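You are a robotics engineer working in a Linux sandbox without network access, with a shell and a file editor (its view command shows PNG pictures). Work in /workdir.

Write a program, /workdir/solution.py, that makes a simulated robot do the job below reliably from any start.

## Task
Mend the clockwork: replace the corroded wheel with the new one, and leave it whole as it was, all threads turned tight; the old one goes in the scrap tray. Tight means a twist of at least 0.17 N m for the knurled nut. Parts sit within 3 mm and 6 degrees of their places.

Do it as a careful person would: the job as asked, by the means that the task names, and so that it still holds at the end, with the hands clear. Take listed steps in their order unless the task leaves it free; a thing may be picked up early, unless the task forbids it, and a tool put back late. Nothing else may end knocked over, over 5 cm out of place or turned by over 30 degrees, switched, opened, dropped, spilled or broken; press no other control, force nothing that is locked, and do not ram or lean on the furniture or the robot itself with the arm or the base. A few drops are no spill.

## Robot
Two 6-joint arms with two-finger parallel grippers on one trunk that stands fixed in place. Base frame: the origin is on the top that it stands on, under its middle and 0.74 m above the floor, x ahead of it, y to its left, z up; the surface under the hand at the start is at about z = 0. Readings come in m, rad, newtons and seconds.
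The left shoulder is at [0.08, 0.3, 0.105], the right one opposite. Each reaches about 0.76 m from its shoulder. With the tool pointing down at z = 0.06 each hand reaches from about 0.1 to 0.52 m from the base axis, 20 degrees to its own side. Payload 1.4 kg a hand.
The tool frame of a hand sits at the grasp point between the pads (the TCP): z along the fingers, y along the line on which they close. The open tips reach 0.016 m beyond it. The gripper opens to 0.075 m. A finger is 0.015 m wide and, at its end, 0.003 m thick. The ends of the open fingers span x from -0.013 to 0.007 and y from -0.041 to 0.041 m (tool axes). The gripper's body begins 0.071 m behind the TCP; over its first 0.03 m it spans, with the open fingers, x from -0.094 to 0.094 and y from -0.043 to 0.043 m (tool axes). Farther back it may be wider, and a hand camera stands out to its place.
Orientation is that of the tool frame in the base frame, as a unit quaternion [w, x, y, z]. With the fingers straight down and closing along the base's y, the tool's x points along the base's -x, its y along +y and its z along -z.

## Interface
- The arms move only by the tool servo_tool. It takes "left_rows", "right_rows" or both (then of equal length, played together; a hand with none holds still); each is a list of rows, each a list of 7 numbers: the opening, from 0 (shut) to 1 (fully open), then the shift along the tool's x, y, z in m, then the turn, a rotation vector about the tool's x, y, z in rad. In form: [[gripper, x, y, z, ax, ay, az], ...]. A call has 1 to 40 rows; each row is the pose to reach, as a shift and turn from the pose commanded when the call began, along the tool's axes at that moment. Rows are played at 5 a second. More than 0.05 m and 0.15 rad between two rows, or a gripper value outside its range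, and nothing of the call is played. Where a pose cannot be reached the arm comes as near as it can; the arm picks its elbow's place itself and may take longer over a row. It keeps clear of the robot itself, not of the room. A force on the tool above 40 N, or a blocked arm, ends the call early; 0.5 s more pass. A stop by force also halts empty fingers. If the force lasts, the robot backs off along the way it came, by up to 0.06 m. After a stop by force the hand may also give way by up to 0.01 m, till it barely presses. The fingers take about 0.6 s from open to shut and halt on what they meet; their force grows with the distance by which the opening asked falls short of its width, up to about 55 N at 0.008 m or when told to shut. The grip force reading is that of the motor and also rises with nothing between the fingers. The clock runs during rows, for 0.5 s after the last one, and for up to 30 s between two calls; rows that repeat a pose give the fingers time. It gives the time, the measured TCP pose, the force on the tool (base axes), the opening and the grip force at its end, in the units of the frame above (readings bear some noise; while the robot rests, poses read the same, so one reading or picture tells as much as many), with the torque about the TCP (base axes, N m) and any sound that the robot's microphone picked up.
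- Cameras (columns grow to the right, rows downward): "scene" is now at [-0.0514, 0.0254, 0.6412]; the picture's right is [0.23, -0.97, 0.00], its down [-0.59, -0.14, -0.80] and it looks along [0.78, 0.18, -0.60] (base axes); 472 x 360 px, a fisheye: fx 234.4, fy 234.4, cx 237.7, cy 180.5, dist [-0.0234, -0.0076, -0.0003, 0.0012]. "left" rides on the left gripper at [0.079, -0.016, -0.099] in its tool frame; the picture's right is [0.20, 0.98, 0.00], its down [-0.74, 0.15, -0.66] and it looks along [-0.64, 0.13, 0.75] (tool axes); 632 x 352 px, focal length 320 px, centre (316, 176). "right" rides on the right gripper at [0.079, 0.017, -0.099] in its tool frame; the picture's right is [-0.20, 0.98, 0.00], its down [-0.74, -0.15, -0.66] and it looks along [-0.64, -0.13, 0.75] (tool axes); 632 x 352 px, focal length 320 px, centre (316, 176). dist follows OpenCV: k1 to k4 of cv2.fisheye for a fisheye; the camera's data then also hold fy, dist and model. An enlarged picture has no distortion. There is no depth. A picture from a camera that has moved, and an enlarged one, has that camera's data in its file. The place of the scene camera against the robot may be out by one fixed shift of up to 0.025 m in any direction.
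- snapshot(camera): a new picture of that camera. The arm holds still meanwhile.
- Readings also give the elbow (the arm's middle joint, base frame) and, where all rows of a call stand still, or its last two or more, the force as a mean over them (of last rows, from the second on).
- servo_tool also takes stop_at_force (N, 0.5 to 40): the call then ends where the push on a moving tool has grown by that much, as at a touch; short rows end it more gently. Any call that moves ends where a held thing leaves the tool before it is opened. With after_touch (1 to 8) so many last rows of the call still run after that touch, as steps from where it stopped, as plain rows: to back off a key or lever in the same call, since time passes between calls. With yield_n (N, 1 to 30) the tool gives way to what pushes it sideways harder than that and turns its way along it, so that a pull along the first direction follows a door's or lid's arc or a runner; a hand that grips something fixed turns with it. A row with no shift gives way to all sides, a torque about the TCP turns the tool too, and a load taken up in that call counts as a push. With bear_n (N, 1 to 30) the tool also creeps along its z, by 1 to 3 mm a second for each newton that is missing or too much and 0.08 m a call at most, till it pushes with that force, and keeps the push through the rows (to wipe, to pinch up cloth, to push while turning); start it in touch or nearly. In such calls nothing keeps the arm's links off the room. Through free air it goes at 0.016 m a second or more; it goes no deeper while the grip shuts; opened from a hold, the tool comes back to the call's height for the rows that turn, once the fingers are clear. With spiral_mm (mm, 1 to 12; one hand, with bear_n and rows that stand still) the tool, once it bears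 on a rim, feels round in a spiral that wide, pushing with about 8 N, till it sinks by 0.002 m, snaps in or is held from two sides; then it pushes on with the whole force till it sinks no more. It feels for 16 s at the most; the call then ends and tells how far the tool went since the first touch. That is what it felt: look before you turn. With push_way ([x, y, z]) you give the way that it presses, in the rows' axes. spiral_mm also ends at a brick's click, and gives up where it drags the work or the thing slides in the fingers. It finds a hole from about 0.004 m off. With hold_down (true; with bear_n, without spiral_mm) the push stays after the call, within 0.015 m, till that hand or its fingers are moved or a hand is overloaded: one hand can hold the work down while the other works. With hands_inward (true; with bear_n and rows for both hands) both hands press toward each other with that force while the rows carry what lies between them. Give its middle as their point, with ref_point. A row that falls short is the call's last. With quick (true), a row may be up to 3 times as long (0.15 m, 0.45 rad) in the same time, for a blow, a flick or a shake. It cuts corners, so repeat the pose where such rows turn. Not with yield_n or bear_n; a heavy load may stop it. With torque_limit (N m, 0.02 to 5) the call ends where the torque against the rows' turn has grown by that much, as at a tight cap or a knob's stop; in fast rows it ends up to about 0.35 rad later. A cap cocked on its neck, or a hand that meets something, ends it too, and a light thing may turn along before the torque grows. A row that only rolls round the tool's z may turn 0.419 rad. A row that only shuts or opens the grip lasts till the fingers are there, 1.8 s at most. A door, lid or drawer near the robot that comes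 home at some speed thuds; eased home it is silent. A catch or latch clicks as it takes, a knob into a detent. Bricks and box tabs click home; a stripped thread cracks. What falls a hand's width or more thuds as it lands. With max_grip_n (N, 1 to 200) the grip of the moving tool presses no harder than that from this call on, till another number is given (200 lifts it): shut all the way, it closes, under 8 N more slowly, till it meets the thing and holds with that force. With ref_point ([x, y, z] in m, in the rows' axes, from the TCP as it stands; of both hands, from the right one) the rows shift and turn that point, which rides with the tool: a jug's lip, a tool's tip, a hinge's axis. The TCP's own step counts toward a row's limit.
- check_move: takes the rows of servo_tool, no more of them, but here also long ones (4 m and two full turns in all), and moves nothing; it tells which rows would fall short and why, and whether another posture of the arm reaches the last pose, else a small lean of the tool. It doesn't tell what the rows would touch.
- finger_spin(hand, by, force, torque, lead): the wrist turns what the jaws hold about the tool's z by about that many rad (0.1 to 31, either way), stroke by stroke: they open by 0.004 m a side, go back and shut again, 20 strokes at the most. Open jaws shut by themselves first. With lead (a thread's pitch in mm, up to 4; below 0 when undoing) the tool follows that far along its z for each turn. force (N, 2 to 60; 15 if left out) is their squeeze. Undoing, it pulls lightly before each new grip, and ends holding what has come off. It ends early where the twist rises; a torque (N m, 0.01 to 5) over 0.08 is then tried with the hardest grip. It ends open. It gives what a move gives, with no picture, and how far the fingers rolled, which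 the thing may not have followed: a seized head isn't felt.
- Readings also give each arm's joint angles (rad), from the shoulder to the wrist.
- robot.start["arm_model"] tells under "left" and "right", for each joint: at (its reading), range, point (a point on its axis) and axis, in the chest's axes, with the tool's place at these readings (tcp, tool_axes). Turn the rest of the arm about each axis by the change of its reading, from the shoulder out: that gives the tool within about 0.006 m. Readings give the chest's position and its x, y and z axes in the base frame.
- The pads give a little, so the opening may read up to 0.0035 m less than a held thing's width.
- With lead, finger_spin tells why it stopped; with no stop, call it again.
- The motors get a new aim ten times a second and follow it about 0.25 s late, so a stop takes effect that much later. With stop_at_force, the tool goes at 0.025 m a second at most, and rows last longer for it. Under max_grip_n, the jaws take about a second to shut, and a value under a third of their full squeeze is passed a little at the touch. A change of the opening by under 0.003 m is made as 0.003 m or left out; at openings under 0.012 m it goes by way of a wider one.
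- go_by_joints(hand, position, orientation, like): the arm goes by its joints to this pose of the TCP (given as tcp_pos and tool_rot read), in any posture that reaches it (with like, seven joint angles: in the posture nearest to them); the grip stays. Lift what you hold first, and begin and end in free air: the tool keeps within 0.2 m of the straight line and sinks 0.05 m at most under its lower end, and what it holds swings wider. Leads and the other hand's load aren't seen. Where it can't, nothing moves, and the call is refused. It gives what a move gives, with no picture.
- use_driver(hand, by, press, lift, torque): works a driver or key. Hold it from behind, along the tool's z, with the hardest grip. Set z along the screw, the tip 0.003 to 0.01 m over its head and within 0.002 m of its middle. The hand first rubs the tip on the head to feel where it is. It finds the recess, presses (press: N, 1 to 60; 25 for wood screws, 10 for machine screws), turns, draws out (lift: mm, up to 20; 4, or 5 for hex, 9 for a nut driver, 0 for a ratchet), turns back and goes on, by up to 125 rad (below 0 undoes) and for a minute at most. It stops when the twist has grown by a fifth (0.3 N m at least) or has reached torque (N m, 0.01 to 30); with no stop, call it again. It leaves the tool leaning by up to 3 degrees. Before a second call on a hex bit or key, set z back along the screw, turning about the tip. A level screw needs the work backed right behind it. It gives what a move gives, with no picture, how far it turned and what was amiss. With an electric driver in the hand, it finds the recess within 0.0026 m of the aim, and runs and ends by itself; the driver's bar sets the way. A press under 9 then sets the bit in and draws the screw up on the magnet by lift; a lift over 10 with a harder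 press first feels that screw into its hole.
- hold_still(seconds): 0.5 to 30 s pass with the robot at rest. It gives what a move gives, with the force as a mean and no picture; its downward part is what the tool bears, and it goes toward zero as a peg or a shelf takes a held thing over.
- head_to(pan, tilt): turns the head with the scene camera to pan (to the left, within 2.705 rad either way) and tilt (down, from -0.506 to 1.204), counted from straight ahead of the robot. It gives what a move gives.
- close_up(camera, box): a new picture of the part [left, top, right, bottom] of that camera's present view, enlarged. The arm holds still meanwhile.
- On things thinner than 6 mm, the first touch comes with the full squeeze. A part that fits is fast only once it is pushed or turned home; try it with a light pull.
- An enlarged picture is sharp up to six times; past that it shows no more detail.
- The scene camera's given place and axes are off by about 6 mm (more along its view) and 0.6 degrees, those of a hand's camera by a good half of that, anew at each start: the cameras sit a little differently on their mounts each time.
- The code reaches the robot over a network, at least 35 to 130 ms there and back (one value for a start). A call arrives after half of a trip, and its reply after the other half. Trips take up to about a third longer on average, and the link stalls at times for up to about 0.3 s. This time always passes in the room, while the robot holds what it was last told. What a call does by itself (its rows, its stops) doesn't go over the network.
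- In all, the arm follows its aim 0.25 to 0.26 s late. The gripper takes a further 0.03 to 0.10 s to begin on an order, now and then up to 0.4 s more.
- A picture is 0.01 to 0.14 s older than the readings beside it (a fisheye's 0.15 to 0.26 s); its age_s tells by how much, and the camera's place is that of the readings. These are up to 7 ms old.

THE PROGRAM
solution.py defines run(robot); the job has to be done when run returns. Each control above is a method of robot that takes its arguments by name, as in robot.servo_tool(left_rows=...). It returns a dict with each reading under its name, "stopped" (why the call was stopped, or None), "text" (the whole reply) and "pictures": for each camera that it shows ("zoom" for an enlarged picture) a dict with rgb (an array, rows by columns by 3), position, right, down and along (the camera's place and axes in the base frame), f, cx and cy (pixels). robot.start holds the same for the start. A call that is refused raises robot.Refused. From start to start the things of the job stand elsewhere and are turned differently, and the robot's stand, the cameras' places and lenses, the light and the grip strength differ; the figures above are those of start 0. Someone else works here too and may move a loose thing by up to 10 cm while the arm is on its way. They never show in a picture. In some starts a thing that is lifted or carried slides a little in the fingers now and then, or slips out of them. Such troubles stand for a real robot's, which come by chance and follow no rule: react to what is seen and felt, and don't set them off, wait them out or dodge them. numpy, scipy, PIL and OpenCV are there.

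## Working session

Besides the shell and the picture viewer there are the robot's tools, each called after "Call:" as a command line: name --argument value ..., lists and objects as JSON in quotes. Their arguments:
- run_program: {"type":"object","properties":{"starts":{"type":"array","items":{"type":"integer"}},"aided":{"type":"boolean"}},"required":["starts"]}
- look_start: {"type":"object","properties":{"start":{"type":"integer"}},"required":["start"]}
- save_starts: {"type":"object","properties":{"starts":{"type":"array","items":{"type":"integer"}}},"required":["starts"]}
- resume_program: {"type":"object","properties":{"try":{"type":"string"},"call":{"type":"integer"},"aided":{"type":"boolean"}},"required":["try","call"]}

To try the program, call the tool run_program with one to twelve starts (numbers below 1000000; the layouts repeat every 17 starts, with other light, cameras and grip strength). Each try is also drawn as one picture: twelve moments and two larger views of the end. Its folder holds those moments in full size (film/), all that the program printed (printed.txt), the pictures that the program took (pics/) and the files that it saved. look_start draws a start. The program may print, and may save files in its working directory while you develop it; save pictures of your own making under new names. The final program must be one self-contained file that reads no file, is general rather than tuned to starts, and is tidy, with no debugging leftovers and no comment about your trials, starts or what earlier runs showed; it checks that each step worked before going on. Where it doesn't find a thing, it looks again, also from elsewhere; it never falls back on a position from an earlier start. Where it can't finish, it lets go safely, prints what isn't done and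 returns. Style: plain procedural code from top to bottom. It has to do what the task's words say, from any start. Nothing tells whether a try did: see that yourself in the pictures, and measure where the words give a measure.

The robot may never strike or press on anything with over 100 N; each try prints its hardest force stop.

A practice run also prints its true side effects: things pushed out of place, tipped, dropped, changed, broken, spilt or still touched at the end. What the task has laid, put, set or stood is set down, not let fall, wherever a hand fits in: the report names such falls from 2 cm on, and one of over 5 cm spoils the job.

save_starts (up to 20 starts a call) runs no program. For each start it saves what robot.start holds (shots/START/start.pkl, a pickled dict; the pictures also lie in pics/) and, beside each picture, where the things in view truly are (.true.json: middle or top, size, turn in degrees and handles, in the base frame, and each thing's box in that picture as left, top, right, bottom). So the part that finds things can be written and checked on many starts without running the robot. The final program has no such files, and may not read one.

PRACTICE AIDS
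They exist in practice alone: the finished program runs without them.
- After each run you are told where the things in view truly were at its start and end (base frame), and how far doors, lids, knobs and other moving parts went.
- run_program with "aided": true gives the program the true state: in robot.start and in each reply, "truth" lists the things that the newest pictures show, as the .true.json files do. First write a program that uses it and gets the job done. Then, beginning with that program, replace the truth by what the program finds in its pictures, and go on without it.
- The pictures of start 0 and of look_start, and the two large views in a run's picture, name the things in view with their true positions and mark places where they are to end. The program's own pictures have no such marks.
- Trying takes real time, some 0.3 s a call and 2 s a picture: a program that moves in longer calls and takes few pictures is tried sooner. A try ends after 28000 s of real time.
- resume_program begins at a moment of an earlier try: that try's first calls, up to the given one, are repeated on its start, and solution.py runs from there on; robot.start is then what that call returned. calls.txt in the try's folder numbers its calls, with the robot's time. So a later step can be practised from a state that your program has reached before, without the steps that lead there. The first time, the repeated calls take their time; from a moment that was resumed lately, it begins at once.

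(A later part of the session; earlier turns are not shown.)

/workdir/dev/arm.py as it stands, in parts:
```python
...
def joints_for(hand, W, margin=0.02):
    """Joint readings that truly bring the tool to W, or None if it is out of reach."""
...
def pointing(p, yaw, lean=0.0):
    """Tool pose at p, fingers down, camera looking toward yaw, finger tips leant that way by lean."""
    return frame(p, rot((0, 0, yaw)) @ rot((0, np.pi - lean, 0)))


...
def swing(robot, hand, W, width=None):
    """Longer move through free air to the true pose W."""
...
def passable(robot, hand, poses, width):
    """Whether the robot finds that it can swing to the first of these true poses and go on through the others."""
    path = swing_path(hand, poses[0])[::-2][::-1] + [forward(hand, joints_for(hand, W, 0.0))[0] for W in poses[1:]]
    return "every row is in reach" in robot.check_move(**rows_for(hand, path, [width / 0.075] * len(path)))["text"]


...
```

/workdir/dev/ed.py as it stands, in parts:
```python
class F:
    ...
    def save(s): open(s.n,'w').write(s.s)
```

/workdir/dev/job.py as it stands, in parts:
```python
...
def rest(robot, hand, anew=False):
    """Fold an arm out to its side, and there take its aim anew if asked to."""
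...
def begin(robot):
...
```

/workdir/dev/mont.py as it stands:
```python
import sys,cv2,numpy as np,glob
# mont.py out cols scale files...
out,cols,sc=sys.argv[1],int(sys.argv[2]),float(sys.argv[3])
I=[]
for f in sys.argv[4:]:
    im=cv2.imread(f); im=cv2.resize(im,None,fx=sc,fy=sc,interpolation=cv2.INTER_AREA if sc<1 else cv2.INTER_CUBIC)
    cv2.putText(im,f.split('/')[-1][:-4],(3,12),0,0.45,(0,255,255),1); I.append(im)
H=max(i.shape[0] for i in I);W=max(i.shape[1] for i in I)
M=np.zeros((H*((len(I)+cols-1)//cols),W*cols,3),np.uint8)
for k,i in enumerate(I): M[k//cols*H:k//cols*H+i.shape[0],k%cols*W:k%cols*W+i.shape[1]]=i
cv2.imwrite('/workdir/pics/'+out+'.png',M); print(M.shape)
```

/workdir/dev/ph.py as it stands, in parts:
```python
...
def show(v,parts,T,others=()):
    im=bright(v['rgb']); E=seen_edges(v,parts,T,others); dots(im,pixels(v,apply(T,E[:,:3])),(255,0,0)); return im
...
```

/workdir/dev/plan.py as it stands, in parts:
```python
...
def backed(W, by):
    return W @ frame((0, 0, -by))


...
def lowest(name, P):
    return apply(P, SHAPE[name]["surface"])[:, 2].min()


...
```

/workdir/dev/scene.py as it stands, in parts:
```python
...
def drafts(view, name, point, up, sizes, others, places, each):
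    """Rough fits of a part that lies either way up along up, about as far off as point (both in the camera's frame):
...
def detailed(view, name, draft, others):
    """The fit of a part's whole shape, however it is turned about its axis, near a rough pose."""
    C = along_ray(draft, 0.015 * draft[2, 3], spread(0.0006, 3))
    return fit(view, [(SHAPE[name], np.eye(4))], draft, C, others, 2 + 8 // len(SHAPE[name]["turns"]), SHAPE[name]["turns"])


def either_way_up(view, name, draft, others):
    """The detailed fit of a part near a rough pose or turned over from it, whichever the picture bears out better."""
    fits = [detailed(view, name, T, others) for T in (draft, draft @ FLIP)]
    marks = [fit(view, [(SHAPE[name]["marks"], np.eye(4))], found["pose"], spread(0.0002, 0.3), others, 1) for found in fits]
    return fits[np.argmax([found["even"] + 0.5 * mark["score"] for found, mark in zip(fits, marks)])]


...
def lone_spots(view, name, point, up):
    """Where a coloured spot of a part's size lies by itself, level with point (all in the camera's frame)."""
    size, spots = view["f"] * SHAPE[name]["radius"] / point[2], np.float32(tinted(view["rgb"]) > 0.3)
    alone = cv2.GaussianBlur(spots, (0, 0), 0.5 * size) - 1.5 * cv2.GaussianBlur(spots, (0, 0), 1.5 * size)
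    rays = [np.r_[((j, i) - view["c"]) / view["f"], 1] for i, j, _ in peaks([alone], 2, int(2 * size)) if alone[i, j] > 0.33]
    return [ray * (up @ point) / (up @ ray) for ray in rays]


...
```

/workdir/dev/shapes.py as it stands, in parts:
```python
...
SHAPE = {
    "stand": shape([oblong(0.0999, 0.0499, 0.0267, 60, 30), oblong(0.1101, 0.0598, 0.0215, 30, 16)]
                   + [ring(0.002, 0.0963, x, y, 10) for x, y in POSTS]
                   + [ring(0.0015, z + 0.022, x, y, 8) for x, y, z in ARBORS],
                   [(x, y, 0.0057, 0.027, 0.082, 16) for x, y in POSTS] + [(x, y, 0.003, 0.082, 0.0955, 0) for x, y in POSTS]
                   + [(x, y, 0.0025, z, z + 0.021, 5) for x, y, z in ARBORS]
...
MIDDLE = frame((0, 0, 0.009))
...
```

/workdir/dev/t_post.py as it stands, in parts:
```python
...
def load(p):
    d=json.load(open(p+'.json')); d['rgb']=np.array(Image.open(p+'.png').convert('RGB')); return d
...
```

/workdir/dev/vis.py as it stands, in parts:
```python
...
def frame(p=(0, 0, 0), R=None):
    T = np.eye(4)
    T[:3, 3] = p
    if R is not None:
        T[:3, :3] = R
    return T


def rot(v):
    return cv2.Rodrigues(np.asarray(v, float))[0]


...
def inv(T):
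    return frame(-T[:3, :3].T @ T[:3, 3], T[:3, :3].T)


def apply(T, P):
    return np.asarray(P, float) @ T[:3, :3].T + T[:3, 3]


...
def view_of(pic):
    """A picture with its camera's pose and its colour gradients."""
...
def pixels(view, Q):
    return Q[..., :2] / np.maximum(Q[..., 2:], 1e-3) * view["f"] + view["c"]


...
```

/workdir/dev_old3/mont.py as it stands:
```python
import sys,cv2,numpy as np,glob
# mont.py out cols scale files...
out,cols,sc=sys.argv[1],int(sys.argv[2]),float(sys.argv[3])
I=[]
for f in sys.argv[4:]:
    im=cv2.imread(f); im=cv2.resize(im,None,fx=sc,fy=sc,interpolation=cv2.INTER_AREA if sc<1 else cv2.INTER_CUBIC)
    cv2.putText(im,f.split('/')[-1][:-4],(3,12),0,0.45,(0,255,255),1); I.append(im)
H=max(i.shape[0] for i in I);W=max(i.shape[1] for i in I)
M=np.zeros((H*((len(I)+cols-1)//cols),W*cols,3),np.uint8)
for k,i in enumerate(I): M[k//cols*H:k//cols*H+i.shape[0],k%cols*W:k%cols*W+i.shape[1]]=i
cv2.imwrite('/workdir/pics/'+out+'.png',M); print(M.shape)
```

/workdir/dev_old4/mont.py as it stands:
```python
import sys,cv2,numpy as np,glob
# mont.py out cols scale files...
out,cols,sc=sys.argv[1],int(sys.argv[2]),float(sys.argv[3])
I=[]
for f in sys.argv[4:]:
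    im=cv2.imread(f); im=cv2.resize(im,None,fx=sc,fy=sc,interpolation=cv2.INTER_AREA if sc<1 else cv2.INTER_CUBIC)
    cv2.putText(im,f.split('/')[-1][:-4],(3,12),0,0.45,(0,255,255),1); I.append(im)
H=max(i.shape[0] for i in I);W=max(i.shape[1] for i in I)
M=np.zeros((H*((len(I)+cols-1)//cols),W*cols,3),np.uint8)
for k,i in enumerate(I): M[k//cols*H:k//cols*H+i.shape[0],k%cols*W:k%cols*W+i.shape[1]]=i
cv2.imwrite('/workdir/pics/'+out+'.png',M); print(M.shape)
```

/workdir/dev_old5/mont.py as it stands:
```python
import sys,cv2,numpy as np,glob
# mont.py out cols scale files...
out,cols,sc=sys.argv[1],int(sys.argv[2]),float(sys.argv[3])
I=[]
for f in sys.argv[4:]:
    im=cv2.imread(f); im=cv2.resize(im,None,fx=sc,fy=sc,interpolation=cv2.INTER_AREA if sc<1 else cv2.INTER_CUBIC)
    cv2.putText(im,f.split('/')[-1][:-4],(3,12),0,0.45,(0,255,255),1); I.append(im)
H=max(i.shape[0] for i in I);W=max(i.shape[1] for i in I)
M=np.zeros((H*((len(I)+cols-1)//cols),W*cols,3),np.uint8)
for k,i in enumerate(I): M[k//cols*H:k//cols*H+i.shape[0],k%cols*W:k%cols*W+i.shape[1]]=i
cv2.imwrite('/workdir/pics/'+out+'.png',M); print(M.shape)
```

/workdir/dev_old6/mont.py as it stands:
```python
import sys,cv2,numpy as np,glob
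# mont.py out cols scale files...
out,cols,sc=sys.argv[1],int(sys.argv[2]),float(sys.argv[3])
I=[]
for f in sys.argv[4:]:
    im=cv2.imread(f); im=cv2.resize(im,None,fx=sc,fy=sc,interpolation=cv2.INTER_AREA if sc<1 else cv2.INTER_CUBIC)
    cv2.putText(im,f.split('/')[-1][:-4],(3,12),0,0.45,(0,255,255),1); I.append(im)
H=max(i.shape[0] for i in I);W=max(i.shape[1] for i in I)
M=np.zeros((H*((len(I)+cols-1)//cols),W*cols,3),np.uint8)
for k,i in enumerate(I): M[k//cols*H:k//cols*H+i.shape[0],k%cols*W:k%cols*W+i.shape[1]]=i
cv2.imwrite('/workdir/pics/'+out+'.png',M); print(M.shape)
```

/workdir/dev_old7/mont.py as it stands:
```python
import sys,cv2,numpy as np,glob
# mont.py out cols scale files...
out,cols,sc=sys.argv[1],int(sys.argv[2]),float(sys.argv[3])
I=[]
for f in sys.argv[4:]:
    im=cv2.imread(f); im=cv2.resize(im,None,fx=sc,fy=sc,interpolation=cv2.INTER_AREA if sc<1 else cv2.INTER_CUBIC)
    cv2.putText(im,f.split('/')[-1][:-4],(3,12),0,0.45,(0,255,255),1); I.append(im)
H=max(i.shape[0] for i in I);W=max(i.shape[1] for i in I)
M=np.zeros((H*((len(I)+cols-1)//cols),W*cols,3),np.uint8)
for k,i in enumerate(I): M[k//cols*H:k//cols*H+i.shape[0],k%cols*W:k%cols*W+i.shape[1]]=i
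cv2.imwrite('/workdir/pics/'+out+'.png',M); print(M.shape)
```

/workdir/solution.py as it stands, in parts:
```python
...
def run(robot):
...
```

View /workdir/pics/m.png

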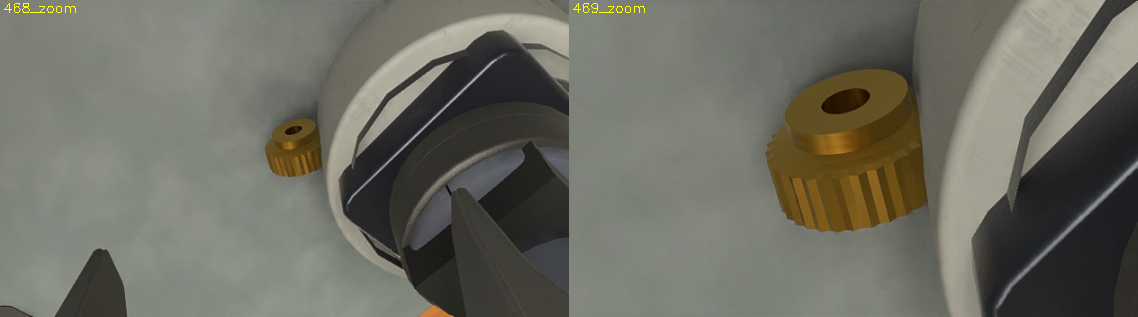

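```bash
cd /workdir/dev; cat shapes.py | sed -n 44,120p; cat dbg.py; cat > t_post2.py <<'E'
from ph import *
from PIL import Image
R='/workdir/runs/044_start205/pics/'
def ld(n):
    d=json.load(open(R+n+'.json')); d['rgb']=np.array(Image.open(R+n+'.png').convert('RGB')); return view_of(d)
wide,view=ld('468_zoom'),ld('469_zoom'); name='first nut'
cam=wide['pose']; point=apply(inv(cam),(0.036,0.041,0.015)); up=cam[2,:3]
ds=drafts(wide,name,point,up,(0.93,1.04,1.17,1.32,1.5),(),6,2)
for d in ds[:5]: print('%.2f %.2f'%(d['even'],d['score']),apply(cam@d['pose'],MIDDLE[:3,3]),(cam@d['pose'])[:3,2])
print([apply(cam,p) for p in lone_spots(wide,name,point,up)])
ims=[]
for p in [apply(ds[0]['pose'],MIDDLE[:3,3])]+lone_spots(wide,name,point,up)[:1]:
    print('p',p,apply(cam,p),pixels(view,p))
    cl=drafts(view,name,p,up,(0.9,0.95,1,1.05,1.1),(),2,8)[:6]
    fits=[detailed(view,name,c['pose'],()) for c in cl]
    for c,f in zip(cl,fits): print('  %.2f %.2f -> %.2f %.2f'%(c['even'],c['score'],f['even'],f['score']),apply(cam@f['pose'],MIDDLE[:3,3]),(cam@f['pose'])[:3,2])
    best=max(fits,key=lambda f:f['even'])['pose']; f=either_way_up(view,name,best,())
    print('final %.2f %.2f'%(f['even'],f['score']),(cam@f['pose'])[:3,2],lowest(name,cam@f['pose']))
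    ims.append(show(view,[(SHAPE[name],np.eye(4))],f['pose']))
Image.fromarray(np.hstack(ims)).save('/workdir/pics/m.png')
E
python3 t_post2.py
```

```text
def nut():
    top, foot = [ring(0.00335, 0.013, n=20), ring(0.0112, 0.013, n=44)], [ring(0.00335, 0, n=20), ring(0.0083, 0, n=36)]
    knurl = [zigzag(0.01253, 0.01203, z, 32) for z in (0.0045, 0.0124)]
    rims = [ring(0.0122, z, n=24) for z in (0.0045, 0.0124)]
    cyls = [(0, 0, 0.012, 0.0045, 0.0124, 0), (0, 0, 0.0112, 0.0124, 0.013, 0), (0, 0, 0.0083, 0, 0.0045, 0)]
    return shape(top + knurl, cyls, under=foot + knurl, edge_on=[(0, 0, 0.0124, 0.0045, 0.0124, 12), (*cyls[2][:5], 6)],
                 plain=shape(rims + [top[0][::2]], [(*cyls[0][:5], 3)] + cyls[1:], under=rims + [e[::2] for e in foot]),
                 marks=shape(top[:1], cyls, under=foot),
                 search=(1.65, 170, 1, 13), radius=0.0125, width=0.025, pads=(0.0095, 0.0045), pin=0.0113,
                 turns=np.arange(4) * np.pi / 64)


def bridge():
    face, back = [ring(0.0252, 0.016, n=60)], [ring(0.0262, 0.003, n=60)]
    hands = ([line((s * 0.001, 0.002, 0.0165), (s * 0.001, 0.018, 0.0165), 8) for s in (-1, 1)]
             + [line((0.002, s * 0.0013, 0.0165), (0.0125, s * 0.0013, 0.0165), 6) for s in (-1, 1)])
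    bar = [[oblong(0.0999, 0.0119, z, 50, 8)] + [ring(0.0036, z, x, y, 12) for x, y in POSTS] for z in (0.0028, 0.0)]
    solids = [(0, 0, 0.027, 0.003, 0.0145, 4)], [(0.0999, 0.0119, 0, 0.0028)]
    rims = [ring(0.0268, z, n=32) for z in (0.003, 0.0148)]
    strip = oblong(0.0999, 0.0119, 0.0015, 20, 4)
    return shape(face + hands + bar[0], *solids, under=back + rims[1:] + bar[1],
                 plain=shape([rims[1][::2], strip], solids[0], under=[rims[0][::2], strip]),
                 marks=shape(face, *solids, under=back),
                 search=(0.8, 22, 36, 8), radius=0.027, width=0.054, pads=(0.0125, 0.0055), pin=0.0143, turns=(0, np.pi))


# Of a part that is handled: plain is its rough outline; marks are the edges that tell its top from its underside; width
# is its width between the pads; pads tells how high up they take it from above and from below; pin is how far its pin
# rises above its seat; turns are the turns about its axis that are tried in a fit; search is the greatest tilt, the
# numbers of tilts and of spins, and the radius in pixels with which it is looked for.
SHAPE = {
    "stand": shape([oblong(0.0999, 0.0499, 0.0267, 60, 30), oblong(0.1101, 0.0598, 0.0215, 30, 16)]
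                   + [ring(0.002, 0.0963, x, y, 10) for x, y in POSTS]
                   + [ring(0.0015, z + 0.022, x, y, 8) for x, y, z in ARBORS],
                   [(x, y, 0.0057, 0.027, 0.082, 16) for x, y in POSTS] + [(x, y, 0.003, 0.082, 0.0955, 0) for x, y in POSTS]
                   + [(x, y, 0.0025, z, z + 0.021, 5) for x, y, z in ARBORS]
                   + [(x, y, 0.0046, 0.027, z, 4) for x, y, z in ARBORS]),
    "bridge": bridge(), "first nut": nut(), "second nut": nut(), "barrel": wheel(0.032, 64, 0),
    "old wheel": wheel(0.03, 56, 4, 0.017, 0.0068), "new wheel": wheel(0.03, 56, 4, 0.017, 0.0068),
    "third wheel": wheel(0.026, 48, 5, 0.015, 0.0049), "escape wheel": wheel(0.021, 24, 6, 0.0125, 0.0022, True)}
MIDDLE = frame((0, 0, 0.009))
FLIP = frame((0, 0, 0.0185), rot((np.pi, 0, 0)))


def finger_edges(width):
    E = []
    for s in (-1, 1):
        def at(x, y, z):
            return x, s * (width / 2 + y), z
        E += [line(at(0.0045, 0.00295, 0.0153), at(0.00495, 0.0074, -0.0113), 16),
              line(at(0.00495, 0.0074, -0.0113), at(0.0051, 0.0172, -0.035), 12),
              line(at(0.0045, 0.0003, 0.016), at(0.0045, 0.0017, 0.016), 4),
              line(at(0.0035, 0.0, 0.016), at(-0.0081, 0.0, 0.0153), 8),
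              line(at(-0.0081, 0.0, 0.0153), at(-0.0382, 0.0011, -0.02), 16)]
    return np.vstack(E)


def finger_hulls(width):
    tip = [(0.005, 0, 0.0165), (0.005, 0.003, 0.016), (-0.0085, 0, 0.016), (-0.0085, 0.003, 0.016)]
    waist = [(0.005, 0, -0.0113), (0.005, 0.0075, -0.0113), (-0.031, 0, -0.0113), (-0.031, 0.0075, -0.0113)]
    root = [(0.007, 0, -0.06), (0.007, 0.03, -0.06), (-0.075, 0, -0.06), (-0.075, 0.03, -0.06)]
    return [(np.array(h) + (0, width / 2, 0)) * (1, s, 1) for h in (tip + waist, waist + root) for s in (-1, 1)]


import pickle, time, os
np.set_printoptions(precision=4, suppress=True, linewidth=170)
DBG = {"n": 0, "f": open("trace.txt", "w"), "log": [], "t": 0}


def say(*a):
    print("[%d %.0fs]" % (len(DBG["log"]), DBG["t"]), *a, file=DBG["f"], flush=True)


def trace(tag, hand, view, found, parts, others, T0):
    DBG["n"] += 1
    im = view["rgb"].copy()
    im[view["free"] == 0] = im[view["free"] == 0] // 2 + np.array([0, 0, 50], np.uint8)
    E = seen_edges(view, parts, found["pose"], others)
    for p in pixels(view, apply(found["pose"], E[:, :3])):
        cv2.circle(im, tuple(np.round(p * 16).astype(int)), 10, (255, 0, 0), -1, cv2.LINE_AA, 4)
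    cv2.putText(im, "%s %.2f" % (tag, found["score"]), (3, 28), 0, 0.45, (255, 255, 0), 1)
    cv2.imwrite("v%03d.jpg" % DBG["n"], im[:, :, ::-1], [cv2.IMWRITE_JPEG_QUALITY, 92])
    D = inv(T0) @ found["pose"]
    ref = inv(T0)[:3, 3] + 0.13 * inv(T0)[:3, 2] if tag == "stand" else np.zeros(3)
    say("v%03d" % DBG["n"], tag, hand, "s %.2f n %d" % (found["score"], found["count"]), "d", ((apply(D, ref) - ref) * 1000).round(1), np.degrees(rotvec(D[:3, :3])).round(1))
    pickle.dump({"tag": tag, "hand": hand, "call": len(DBG["log"]), "found": found, "T0": T0, "others": others, "parts": parts, "free": np.packbits(view["free"]),
                 "png": cv2.imencode(".png", view["rgb"])[1], "pic": DBG.get("pic"), "ARM": ARM, "WORLD": WORLD}, open("v%03d.pkl" % DBG["n"], "wb"))


class Log:
    def __init__(s, robot):
        s.r = robot; s.start = robot.start; s.Refused = robot.Refused

    def __getattr__(s, name):
        f = getattr(s.r, name)

        def g(**k):
            t = time.time(); r = f(**k)
            rr = {a: b for a, b in r.items() if a != 'pictures'}
            rr['pictures'] = {c: {a: b for a, b in p.items() if a != 'rgb'} for c, p in r.get('pictures', {}).items()}
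            if rr['pictures']: DBG["pic"] = list(rr['pictures'].values())[0]
            DBG["log"].append((len(DBG["log"]) + 1, name, k, rr, time.time() - t)); DBG["t"] = r.get("time_s", DBG["t"])
            if r["stopped"]: say("STOPPED", name, r["stopped"])
            extra = [l for l in r["text"].split("\n") if not l.startswith(("left_", "right_", "time_s", "chest", "head pan", "left joints", "right joints"))]
            if extra and name not in ("snapshot", "close_up"): say(name, " | ".join(extra))
            return r
        return g


def state(hand, tag=""):
    a = ARM[hand]; W = true_tool(hand)
    say(tag, hand, "stand-frame", (apply(inv(WORLD["stand"]), W[:3, 3]) * 1000).round(1), "lag", ((a["read"] - a["aim"])[:3, 3] * 1000).round(1),
        "tilt", np.degrees(W[:2, 2]).round(1), "q6 %.2f" % a["q"][5], "M", a["moment"], "w", a["width"])


def checkpoint(name):
    pickle.dump((ARM, WORLD), open("ck_%d_%s.pkl" % (len(DBG["log"]), name), "wb"))


def restore(path):
    a, w = pickle.load(open(path, "rb")); ARM.update(a); WORLD.update(w)


def run(robot):
    try:
        main(Log(robot))
    finally:
        pickle.dump(DBG["log"], open("log.pkl", "wb"))


def restore_v(robot, path):
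    d = pickle.load(open(path, "rb")); ARM.update(d["ARM"]); WORLD.update(d["WORLD"])
    if "left_tcp_pos" in robot.start:
        take_readings(robot.start)
        for a in ARM.values(): a["aim"] = a["read"]; a["grip"] = a["width"] / 0.075
0.04 0.59 [ 0.0001  0.0375 -0.0107] [ 0.9062 -0.0098 -0.4228]
0.04 0.60 [-0.0039  0.008  -0.0185] [ 0.9022 -0.0045 -0.4313]
0.03 0.45 [ 0.0452 -0.0071  0.0768] [ 0.9009  0.0043 -0.4339]
0.03 0.59 [0.0109 0.0373 0.0146] [ 0.92    0.0096 -0.3919]
0.03 0.66 [ 0.0002  0.0228 -0.0042] [ 0.8939  0.0007 -0.4482]
[array([0.0374, 0.0528, 0.015 ])]
p [ 0.0499 -0.0646  0.2754] [ 0.0001  0.0375 -0.0107] [578.3833 153.9143]
  0.54 0.66 -> 0.41 0.57 [0.0398 0.0476 0.0274] [-0.8044  0.5941  0.0001]
  0.44 0.54 -> 0.16 0.20 [ 0.0303  0.0628 -0.0076] [ 0.2618 -0.4633  0.8466]
  0.37 0.45 -> 0.20 0.21 [0.0323 0.0594 0.0012] [-0.3191  0.0509  0.9464]
  0.36 0.50 -> 0.15 0.19 [ 0.0309  0.061  -0.0055] [-0.0819 -0.7295  0.679 ]
  0.33 0.49 -> 0.15 0.20 [ 0.0298  0.0624 -0.0077] [ 0.2248 -0.1702  0.9594]
  0.33 0.43 -> 0.16 0.19 [ 0.0294  0.063  -0.0086] [-0.2892  0.5046 -0.8135]
final 0.40 0.57 [-0.8054  0.5927  0.0008] 0.01567712581931934
p [ 0.0105 -0.0566  0.2494] [0.0374 0.0528 0.015 ] [311.5434 169.1386]
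  0.38 0.48 -> 0.15 0.19 [0.0398 0.0483 0.0263] [-0.2146  0.3396 -0.9158]
  0.37 0.55 -> 0.17 0.20 [ 0.0294  0.0637 -0.0097] [ 0.0758 -0.6125  0.7868]
  0.36 0.48 -> 0.14 0.18 [ 0.0294  0.0628 -0.0082] [ 0.0997 -0.0505  0.9937]
  0.35 0.52 -> 0.17 0.20 [ 0.0317  0.0607 -0.0013] [ 0.5083 -0.4681  0.7228]
  0.35 0.47 -> 0.18 0.20 [ 0.0312  0.0603 -0.0012] [-0.2539  0.0864  0.9634]
  0.32 0.44 -> 0.13 0.19 [ 0.0317  0.0606 -0.0017] [-0.0587  0.0672 -0.996 ]
final 0.17 0.20 [-0.2685  0.078   0.9601] -0.011595911033158032
```

View /workdir/pics/m.png

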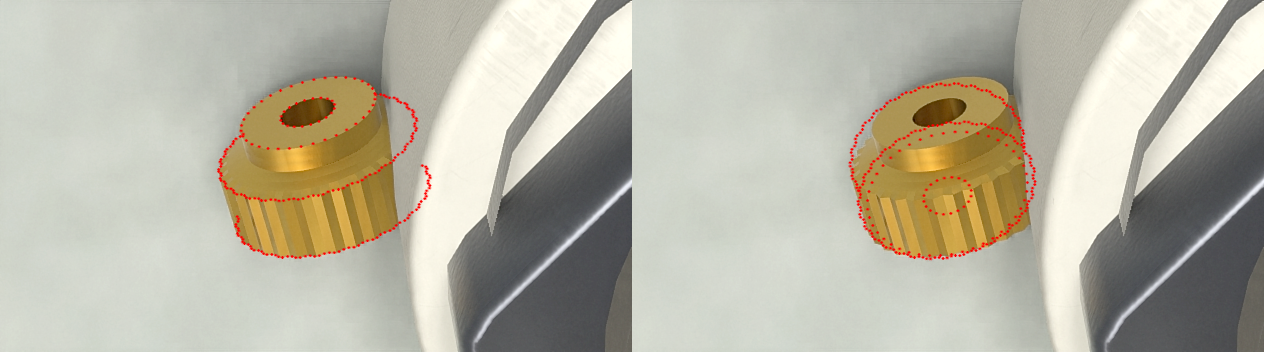

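```bash
cd /workdir/dev; cat > e18.py <<'E'


def main(robot):
    begin(robot)
    rest(robot, "right"); hand = "left"
    swing(robot, hand, pointing((0.2, 0.12, 0.15), -0.9))
    out = open("out.txt", "w")
    for r in (0.058, 0.075, 0.095):
        for ang in (0.85, 0.0):
            top = np.array([r * np.cos(ang), r * np.sin(ang), 0.025])
            for tilt in (0.0, 0.35, 0.6, 0.85):
                res = []
                for way in np.arange(-12, 12, 2) * np.pi / 12:
                    R = rot(tilt * np.array([-np.sin(ang), np.cos(ang), 0]))
                    W = frame(top, R) @ pointing((0, 0, 0), ang + way) @ frame((0.002, 0, -0.016))
                    if joints_for(hand, W, 0.03) is None or joints_for(hand, backed(W, 0.08), 0.03) is None:
                        res.append("-"); continue
                    try:
                        ok = passable(robot, hand, [backed(W, 0.08), W], 0.0)
                    except Exception as e:
                        res.append("E"); continue
                    res.append("Y" if ok else "n")
                print("r %.3f ang %.2f tilt %.2f" % (r, ang, tilt), " ".join(res), file=out, flush=True)
E
./mk e18.py
```

```text
(no output)
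```

Call:
run_program --starts '[1]'

```text
start 1: the program ran to its end; ended at 19 s after 160 calls; force stops 0; side effects: none; picture: runs/045_start1/film.png
truly, at the start (base frame, m): movement stand middle [0.367, 0.141, 0.048], turned -86.0 degrees; spring barrel middle [0.377, 0.181, 0.043], turned -86.0 degrees; third wheel middle [0.375, 0.118, 0.059], turned -86.0 degrees; escape wheel middle [0.361, 0.087, 0.066], turned -86.0 degrees; new wheel middle [0.198, -0.023, 0.013], turned 52.0 degrees; dial bridge middle [0.367, 0.141, 0.09], turned -86.0 degrees; knurled nut middle [0.362, 0.229, 0.091], turned -86.0 degrees; knurled nut middle [0.373, 0.053, 0.091], turned -86.0 degrees; corroded wheel middle [0.355, 0.149, 0.052], turned -86.0 degrees; movement scrap top [0.445, 0.38, 0.004], turned -90.0 degrees; scrap tray middle [0.445, 0.38, 0.011], turned -90.0 degrees; lens board middle [0.35, -0.41, 0.037], turned 0.0 degrees; card carrier middle [0.44, -0.41, 0.029], turned 0.0 degrees; peg board middle [0.33, -0.175, 0.012], turned -90.0 degrees; eye hood middle [0.249, -0.41, 0.031], turned 0.0 degrees; dinner candle middle [0.45, 0.55, 0.038], turned -90.0 degrees
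truly, at the end (base frame, m): movement stand middle [0.367, 0.141, 0.048], turned -86.0 degrees; spring barrel middle [0.377, 0.181, 0.043], turned -86.0 degrees; new wheel middle [0.198, -0.023, 0.013], turned 52.0 degrees; dial bridge middle [0.367, 0.141, 0.09], turned -86.0 degrees; knurled nut middle [0.362, 0.229, 0.091], turned -87.0 degrees; movement scrap top [0.445, 0.38, 0.004], turned -90.0 degrees; dividing fin middle [0.24, -0.55, 0.03], turned -90.0 degrees; eye hood middle [0.249, -0.41, 0.031], turned 0.0 degrees; lens board middle [0.35, -0.41, 0.037], turned 0.0 degrees; peg board middle [0.33, -0.175, 0.012], turned -90.0 degrees; scrap tray middle [0.445, 0.38, 0.011], turned -90.0 degrees; card carrier middle [0.44, -0.41, 0.029], turned 0.0 degrees; leaflet middle [0.581, -0.027, 0.133], turned -82.0 degrees
```

```bash
cd /workdir; cp final_044.py solution.py; cat runs/045_start1/out.txt; cut -c1-260 runs/045_start1/trace.txt | sed -n '1,400p' | awk 'NR%12==1'
```

```text
r 0.058 ang 0.85 tilt 0.00 n n n n n n - - - - n n
r 0.058 ang 0.85 tilt 0.35 n n n n n n - - - - n n
r 0.058 ang 0.85 tilt 0.60 Y n n n n n - - - - n n
r 0.058 ang 0.85 tilt 0.85 Y n n n n n n - - - - n
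r 0.058 ang 0.00 tilt 0.00 n n n n n n n n - - - n
r 0.058 ang 0.00 tilt 0.35 n n n n n n Y n - - - -
r 0.058 ang 0.00 tilt 0.60 Y n n n n n Y n - - - -
r 0.058 ang 0.00 tilt 0.85 - - - - - - - - - - - -
r 0.075 ang 0.85 tilt 0.00 n n n n n n - - - - n n
r 0.075 ang 0.85 tilt 0.35 Y n n n n Y - - - - n n
r 0.075 ang 0.85 tilt 0.60 Y Y n n n Y n - - - - Y
r 0.075 ang 0.85 tilt 0.85 Y n n Y Y Y n - - - - Y
r 0.075 ang 0.00 tilt 0.00 n n n n n n n Y - - - n
r 0.075 ang 0.00 tilt 0.35 Y n n n n Y Y Y - - - -
r 0.075 ang 0.00 tilt 0.60 - - - - - Y Y Y - - - -
r 0.075 ang 0.00 tilt 0.85 - - - - - - - - - - - -
r 0.095 ang 0.85 tilt 0.00 n n n n Y n - - - - n n
r 0.095 ang 0.85 tilt 0.35 Y Y Y Y Y Y Y - - - Y Y
r 0.095 ang 0.85 tilt 0.60 Y Y Y Y Y Y n - - - - Y
r 0.095 ang 0.85 tilt 0.85 Y n n Y Y Y n - - - - -
r 0.095 ang 0.00 tilt 0.00 n n n n Y Y n Y - - - -
r 0.095 ang 0.00 tilt 0.35 Y Y Y Y Y Y Y Y - - - -
r 0.095 ang 0.00 tilt 0.60 - - - - - - - - - - - -
r 0.095 ang 0.00 tilt 0.85 - - - - - - - - - - - -
[4 6s] check_move left hand would fall short: row 3, 4 (row 3: the arm would meet the robot's body; short by 0.045 m and 0.314 rad; no clear posture reaches the last pose from here; it does with the tool turned by [-0.401, 0.349, 0.0] rad about the base axes)
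[16 6s] check_move left hand would fall short: row 3 (row 3: the arm would meet the robot's body; short by 0.03 m and 0.0 rad; no clear posture reaches the last pose from here)
[28 6s] check_move every row is in reach
[40 6s] check_move left hand would fall short: row 4 (row 4: the arm would meet the robot's body; short by 0.08 m and 0.0 rad; no clear posture reaches the last pose from here)
[52 6s] check_move left hand would fall short: row 5 (row 5: the arm would meet the robot's body; short by 0.017 m and 0.0 rad; no clear posture reaches the last pose from here)
[64 6s] check_move left hand would fall short: row 4 (row 4: the arm would meet the robot's body; short by 0.056 m and 0.0 rad; no clear posture reaches the last pose from here)
[76 6s] check_move left hand would fall short: row 6 (row 6: the arm would meet the robot's body; short by 0.02 m and 0.0 rad; no clear posture reaches the last pose from here; it does with the tool turned by [-0.227, 0.122, 0.017] rad about the base axes)
[88 6s] check_move every row is in reach
[100 6s] check_move every row is in reach
[112 6s] check_move every row is in reach
[124 6s] check_move every row is in reach
[136 6s] check_move left hand would fall short: row 5 (row 5: the arm would meet the robot's body; short by 0.028 m and 0.0 rad; no clear posture reaches the last pose from here; it does with the tool turned by [-0.192, 0.175, 0.0] rad about the base axes)
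[148 6s] check_move left hand would fall short: row 4 (row 4: the arm would meet the robot's body; short by 0.016 m and 0.0 rad; no clear posture reaches the last pose from here)
[160 6s] check_move every row is in reach
```

```bash
cd /workdir; python3 - <<'E'
import json,glob,re,numpy as np
R='/workdir/runs/044_start205/pics/'
last=None
for f in sorted(glob.glob(R+'*.json'),key=lambda f:int(re.findall(r'/(\d+)_',f)[-1])):
    n=int(re.findall(r'/(\d+)_',f)[-1]); d=json.load(open(f))
    if (815<n<840 or 1047<n<1152) and 'scene' in f: print('\n---',n)
    if (815<n<840 or 1100<n<1152) and d['position'][2]<0.5 and 'zoom' in f:
        p=np.array(d['position']); a=np.array(d['along'])
        print(n,p.round(3),round(d['f']),end=' | ')
E
sed -n '1060,1086p' runs/044_start205/calls.txt | tr '\n' ';'
```

```text
816 [0.05  0.022 0.233] 1916 | 818 [0.05  0.022 0.233] 1916 | 822 [ 0.312 -0.333  0.237] 716 | 823 [ 0.312 -0.333  0.237] 1916 | 824 [ 0.312 -0.333  0.237] 1918 | 827 [ 0.352 -0.35   0.237] 686 | 828 [ 0.352 -0.35   0.237] 1916 | 832 [ 0.18  -0.472  0.146] 853 | 
--- 837
1102 [0.199 0.539 0.233] 1916 | 1105 [0.047 0.599 0.236] 694 | 1106 [0.047 0.599 0.236] 1534 | 1107 [0.047 0.599 0.236] 1916 | 1111 [ 0.214 -0.49   0.242] 692 | 1114 [ 0.272 -0.467  0.24 ] 694 | 1115 [ 0.272 -0.467  0.24 ] 1916 | 1116 [ 0.272 -0.467  0.24 ] 1916 | 1119 [ 0.155 -0.447  0.245] 693 | 1120 [ 0.155 -0.447  0.244] 1916 | 1123 [ 0.244 -0.493  0.241] 799 | 1124 [ 0.244 -0.493  0.241] 1916 | 1128 [ 0.342 -0.482  0.167] 819 | 1130 [ 0.36  -0.468  0.144] 1272 | 1132 [ 0.364 -0.469  0.131] 1303 | 1140 [ 0.365 -0.419  0.224] 1340 | 
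--- 1150
1060 1798.7 s servo_tool;1061 1798.8 s close_up;1062 1804.9 s close_up;1063 1808.2 s check_move;1064 1810.0 s servo_tool;1065 1810.9 s servo_tool;1066 1811.0 s close_up;1067 1813.7 s servo_tool;1068 1813.8 s close_up;1069 1815.0 s servo_tool;1070 1815.1 s close_up;1071 1817.2 s servo_tool;1072 1818.8 s servo_tool;1073 1821.4 s servo_tool;1074 1822.2 s go_by_joints;1075 1822.4 s check_move;1076 1825.0 s servo_tool;1077 1825.1 s snapshot;1078 1825.2 s close_up;1079 1829.1 s servo_tool;1080 1830.5 s servo_tool;1081 1832.1 s servo_tool;1082 1833.1 s servo_tool;1083 1834.7 s servo_tool;1084 1837.3 s servo_tool;1085 1838.1 s go_by_joints;1086 1839.1 s head_to;
```

```bash
cd /workdir/runs/044_start205/pics; python3 /workdir/dev/mont.py m 3 0.62 827_zoom.png 828_zoom.png 832_zoom.png 1123_zoom.png 1124_zoom.png 1128_zoom.png 1130_zoom.png 1132_zoom.png 1140_zoom.png; ls | grep png | sort -n | awk -F_ '$1>=805 && $1<=836' | tr '\n' ' '
```

```text
(654, 1176, 3)
805_zoom.png 806_zoom.png 807_zoom.png 810_zoom.png 811_zoom.png 815_zoom.png 816_zoom.png 818_zoom.png 822_zoom.png 823_zoom.png 824_zoom.png 827_zoom.png 828_zoom.png 832_zoom.png 
```

View /workdir/pics/m.png

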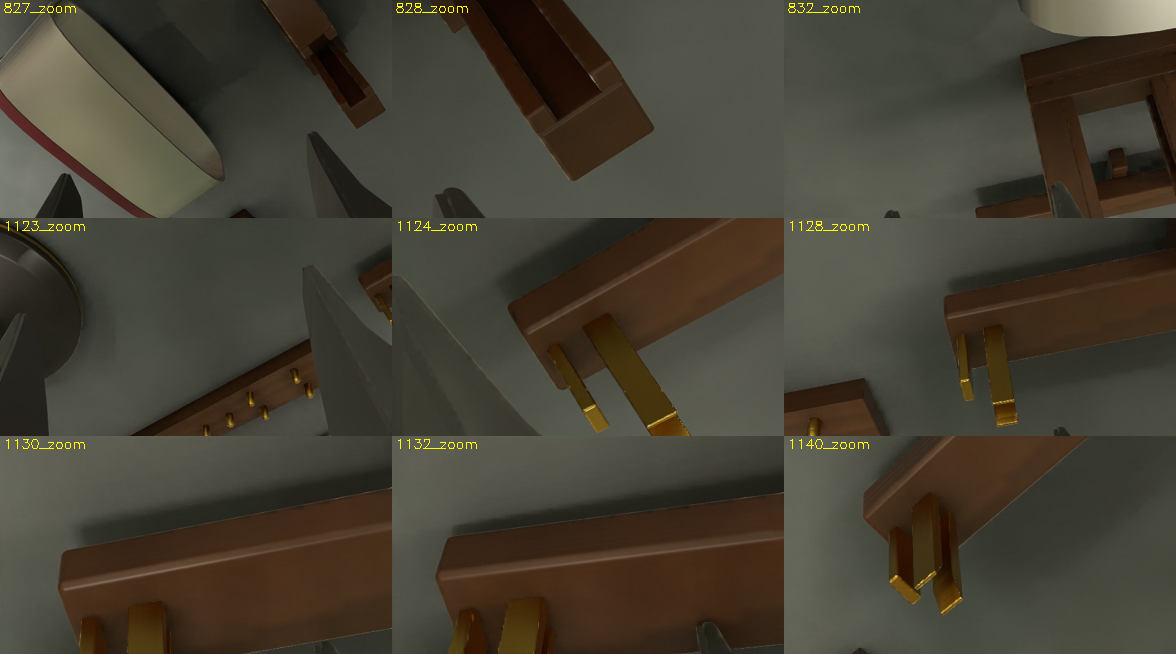

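```bash
cd /workdir; cp -r dev dev_old8; cd dev; cat t_edge3.py | tail -25; ls ../runs/042_start193/v*.pkl | wc -l; grep -n " id " ../runs/042_start193/trace.txt ../runs/043_start193/trace.txt | awk '$5>0.3' | cut -c1-150 | head -40
```

```text
    tint = colour - colour.mean(2, keepdims=True)
    return np.linalg.norm(tint - np.median(tint, (0, 1)), axis=2)
def lone_spots(view, name, point, up):
    size = view["f"] * SHAPE[name]["radius"] / point[2]
    spots = np.float32(tinted(view["rgb"], 1.5) > 0.3)
    alone = cv2.GaussianBlur(spots, (0, 0), 0.5 * size) - 1.5 * cv2.GaussianBlur(spots, (0, 0), 1.5 * size)
    (i,j,_),=peaks([alone], 1, 1)
    ray=np.r_[((j, i) - view["c"]) / view["f"], 1]
    return ray * (up @ point) / (up @ ray), alone[i,j]
def crop(v,p,size):
    k=352/(v['f']*size/p[2]); u=pixels(v,p)
    M=np.array([[k,0,316-k*u[0]],[0,k,176-k*u[1]]])
    rgb=cv2.warpAffine(v['rgb'],M,(632,352),flags=cv2.INTER_CUBIC); c=k*v['c']+M[:,2]+0.5
    return view_of(dict(rgb=rgb,f=v['f']*k,cx=c[0],cy=c[1],position=(0,0,0),right=(1,0,0),down=(0,1,0),along=(0,0,1)))
base=SHAPE[name]
def silhouette(v):
    m=np.uint8(40+160*(tinted(v['rgb'],1.0)>0.3)); w=dict(v); w['rgb']=np.dstack([m]*3); w['grad']=gradients(w['rgb'],1.0); return w
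for tag,S in (('base',base),('6,3',nut2(6,3,(12,6)))):
    SHAPE[name]=S; print(tag); ims=[]
    for n,h,v,cam,Q,u in O[::2]+O[1:2]:
        up=cam[:3,:3].T@(0,0,1)
        p,a=lone_spots(v,name,Q,up); z=crop(v,p,1.1*field(name))
        fits=[detailed(z,name,c['pose'],()) for c in drafts(z,name,p,up,(0.9,0.95,1,1.05,1.1),(),2,8)[:6]]
        b=either_way_up(z,name,max(fits,key=lambda f:f['even'])['pose'],())
        print(n,'alone %.2f'%a,(pixels(v,p)-u).round(),'e%.2f s%.2f'%(b['even'],b['score']),(cam@b['pose'])[:3,2].round(2),apply(cam@b['pose'],MIDDLE[:3,3]).round(3))
361
../runs/042_start193/trace.txt:80:[103 204s] v026 id 0.69 first nut left s 0.75 n 255 d [-0.1  0.7  1.2] [ 1.7  1.3 16.3]
../runs/042_start193/trace.txt:122:[179 285s] v044 id 0.76 third wheel right s 0.78 n 220 d [3.4 0.4 4.8] [  1.    1.3 150.9]
../runs/042_start193/trace.txt:178:[269 383s] v076 id 0.68 third wheel right s 0.74 n 234 d [-0.2 -6.8 19.9] [-134.1   -3.5   -1.2]
../runs/042_start193/trace.txt:300:[447 552s] v155 id 0.63 first nut right s 0.67 n 262 d [-0.7  6.6 13.9] [-6.4 -2.8 12.8]
../runs/042_start193/trace.txt:391:[573 773s] v189 id 0.74 second nut right s 0.81 n 263 d [-1.8  5.2 30.3] [27.8 -7.8  5.9]
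../runs/042_start193/trace.txt:421:[631 907s] v196 id 0.31 second nut left s 0.33 n 260 d [-0.9 -5.5 27.8] [-16.4   5.3   7.2]
../runs/042_start193/trace.txt:466:[716 1103s] v216 id 0.34 second nut left s 0.36 n 125 d [-3.2  3.2 -1.6] [28.2 19.3  3.3]
../runs/042_start193/trace.txt:473:[727 1140s] v221 id 0.33 second nut left s 0.39 n 143 d [-0.1 -0.6 -6.1] [179.7   2.2  -2.7]
../runs/042_start193/trace.txt:474:[728 1140s] v222 id 0.34 second nut left s 0.37 n 124 d [  7.7 -10.3  27.7] [174.5  -3.5  24.1]
../runs/042_start193/trace.txt:478:[734 1152s] v225 id 0.31 second nut left s 0.39 n 159 d [ -4.5  -1.9 -16.5] [176.1   6.7 -15.8]
../runs/042_start193/trace.txt:511:[790 1297s] v240 id 0.39 second nut right s 0.57 n 227 d [-0.5 -0.2 -1.7] [ 86.4  15.9 -75.2]
../runs/042_start193/trace.txt:528:[813 1347s] v243 id 0.35 second nut right s 0.38 n 262 d [-3.  -0.1 10.7] [ 3.7 21.5 23.9]
../runs/042_start193/trace.txt:529:[814 1347s] v244 id 0.36 second nut right s 0.40 n 280 d [ 6.6 19.5  6.5] [  1.3   0.1 -17.4]
../runs/042_start193/trace.txt:535:[828 1392s] v247 id 0.36 second nut right s 0.42 n 264 d [1.7 0.  5.9] [-2.8 -3.4  8. ]
../runs/042_start193/trace.txt:539:[836 1410s] v249 id 0.31 second nut right s 0.39 n 271 d [-0.2  1.2 -1. ] [5.  4.2 9.5]
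../runs/042_start193/trace.txt:578:[913 1602s] v264 id 0.40 second nut right s 0.44 n 265 d [2.3 1.  8.8] [  9.  -22.7 -10.1]
../runs/042_start193/trace.txt:582:[919 1619s] v267 id 0.36 second nut right s 0.43 n 296 d [ 0.4 -1.  14.9] [1.3 1.5 3.8]
../runs/042_start193/trace.txt:585:[928 1646s] v268 id 0.41 second nut right s 0.44 n 265 d [ 1.3  1.3 14.4] [10.9 -0.5  5.7]
../runs/042_start193/trace.txt:587:[932 1654s] v269 id 0.37 second nut right s 0.40 n 263 d [-2.2 -0.9 18.4] [ 0.9 20.8 14.9]
../runs/042_start193/trace.txt:633:[1020 1852s] v290 id 0.45 second nut right s 0.47 n 290 d [ 0.3 -0.  19.3] [ 8.6  5.7 14.8]
../runs/042_start193/trace.txt:635:[1024 1862s] v291 id 0.39 second nut right s 0.44 n 250 d [-0.8  0.7 12.5] [-3.8 -1.6 11.9]
../runs/042_start193/trace.txt:638:[1033 1889s] v292 id 0.44 second nut right s 0.48 n 279 d [ 0.2  0.2 21.7] [-6.  -1.8 13.7]
../runs/042_start193/trace.txt:642:[1041 1906s] v294 id 0.39 second nut right s 0.45 n 265 d [-1.1 -0.4 16.3] [ 3.5 12.2 17.8]
../runs/042_start193/trace.txt:686:[1125 2110s] v314 id 0.34 second nut right s 0.38 n 262 d [-2.9  0.  10.7] [ 3.6 21.1 24.3]
../runs/042_start193/trace.txt:692:[1139 2146s] v317 id 0.40 second nut right s 0.45 n 276 d [ 0.1  0.4 11.6] [ 6.2  5.7 14.8]
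../runs/042_start193/trace.txt:696:[1147 2162s] v319 id 0.31 second nut right s 0.40 n 274 d [ 0.4 -0.3 -0.4] [-2.1  2.1 12.2]
../runs/042_start193/trace.txt:722:[1202 2299s] v333 id 0.34 second nut left s 0.40 n 122 d [-15.    1.9  13.3] [13.1  8.7 16.6]
../runs/042_start193/trace.txt:726:[1214 2333s] v334 id 0.67 second nut left s 0.74 n 258 d [ 1.3  8.5 -2.7] [169.   -8.1  -5.8]
../runs/042_start193/trace.txt:755:[1251 2401s] v339 id 0.68 second nut right s 0.74 n 265 d [ 2.8  7.9 27.2] [24.8 15.1  7.5]
../runs/043_start193/trace.txt:12:[17 829s] v003 id 0.40 second nut right s 0.52 n 263 d [5.6 0.1 0.7] [-0.2  0.9  3.4]
../runs/043_start193/trace.txt:38:[56 875s] v012 id 0.73 second nut right s 0.82 n 265 d [-0.1  0.   0. ] [ 0.1  0.5 11. ]
```

```bash
cd /workdir/dev; python3 - <<'E'
import subprocess
a=['../runs/042_start193/v%03d.jpg'%n for n in (240,243,247,264,268,290,292,317,334)]+['../runs/043_start193/v%03d.jpg'%n for n in (3,4,5)]
subprocess.run(['python3','mont.py','m','4','0.5']+a)
E
```

```text
(528, 1264, 3)
```

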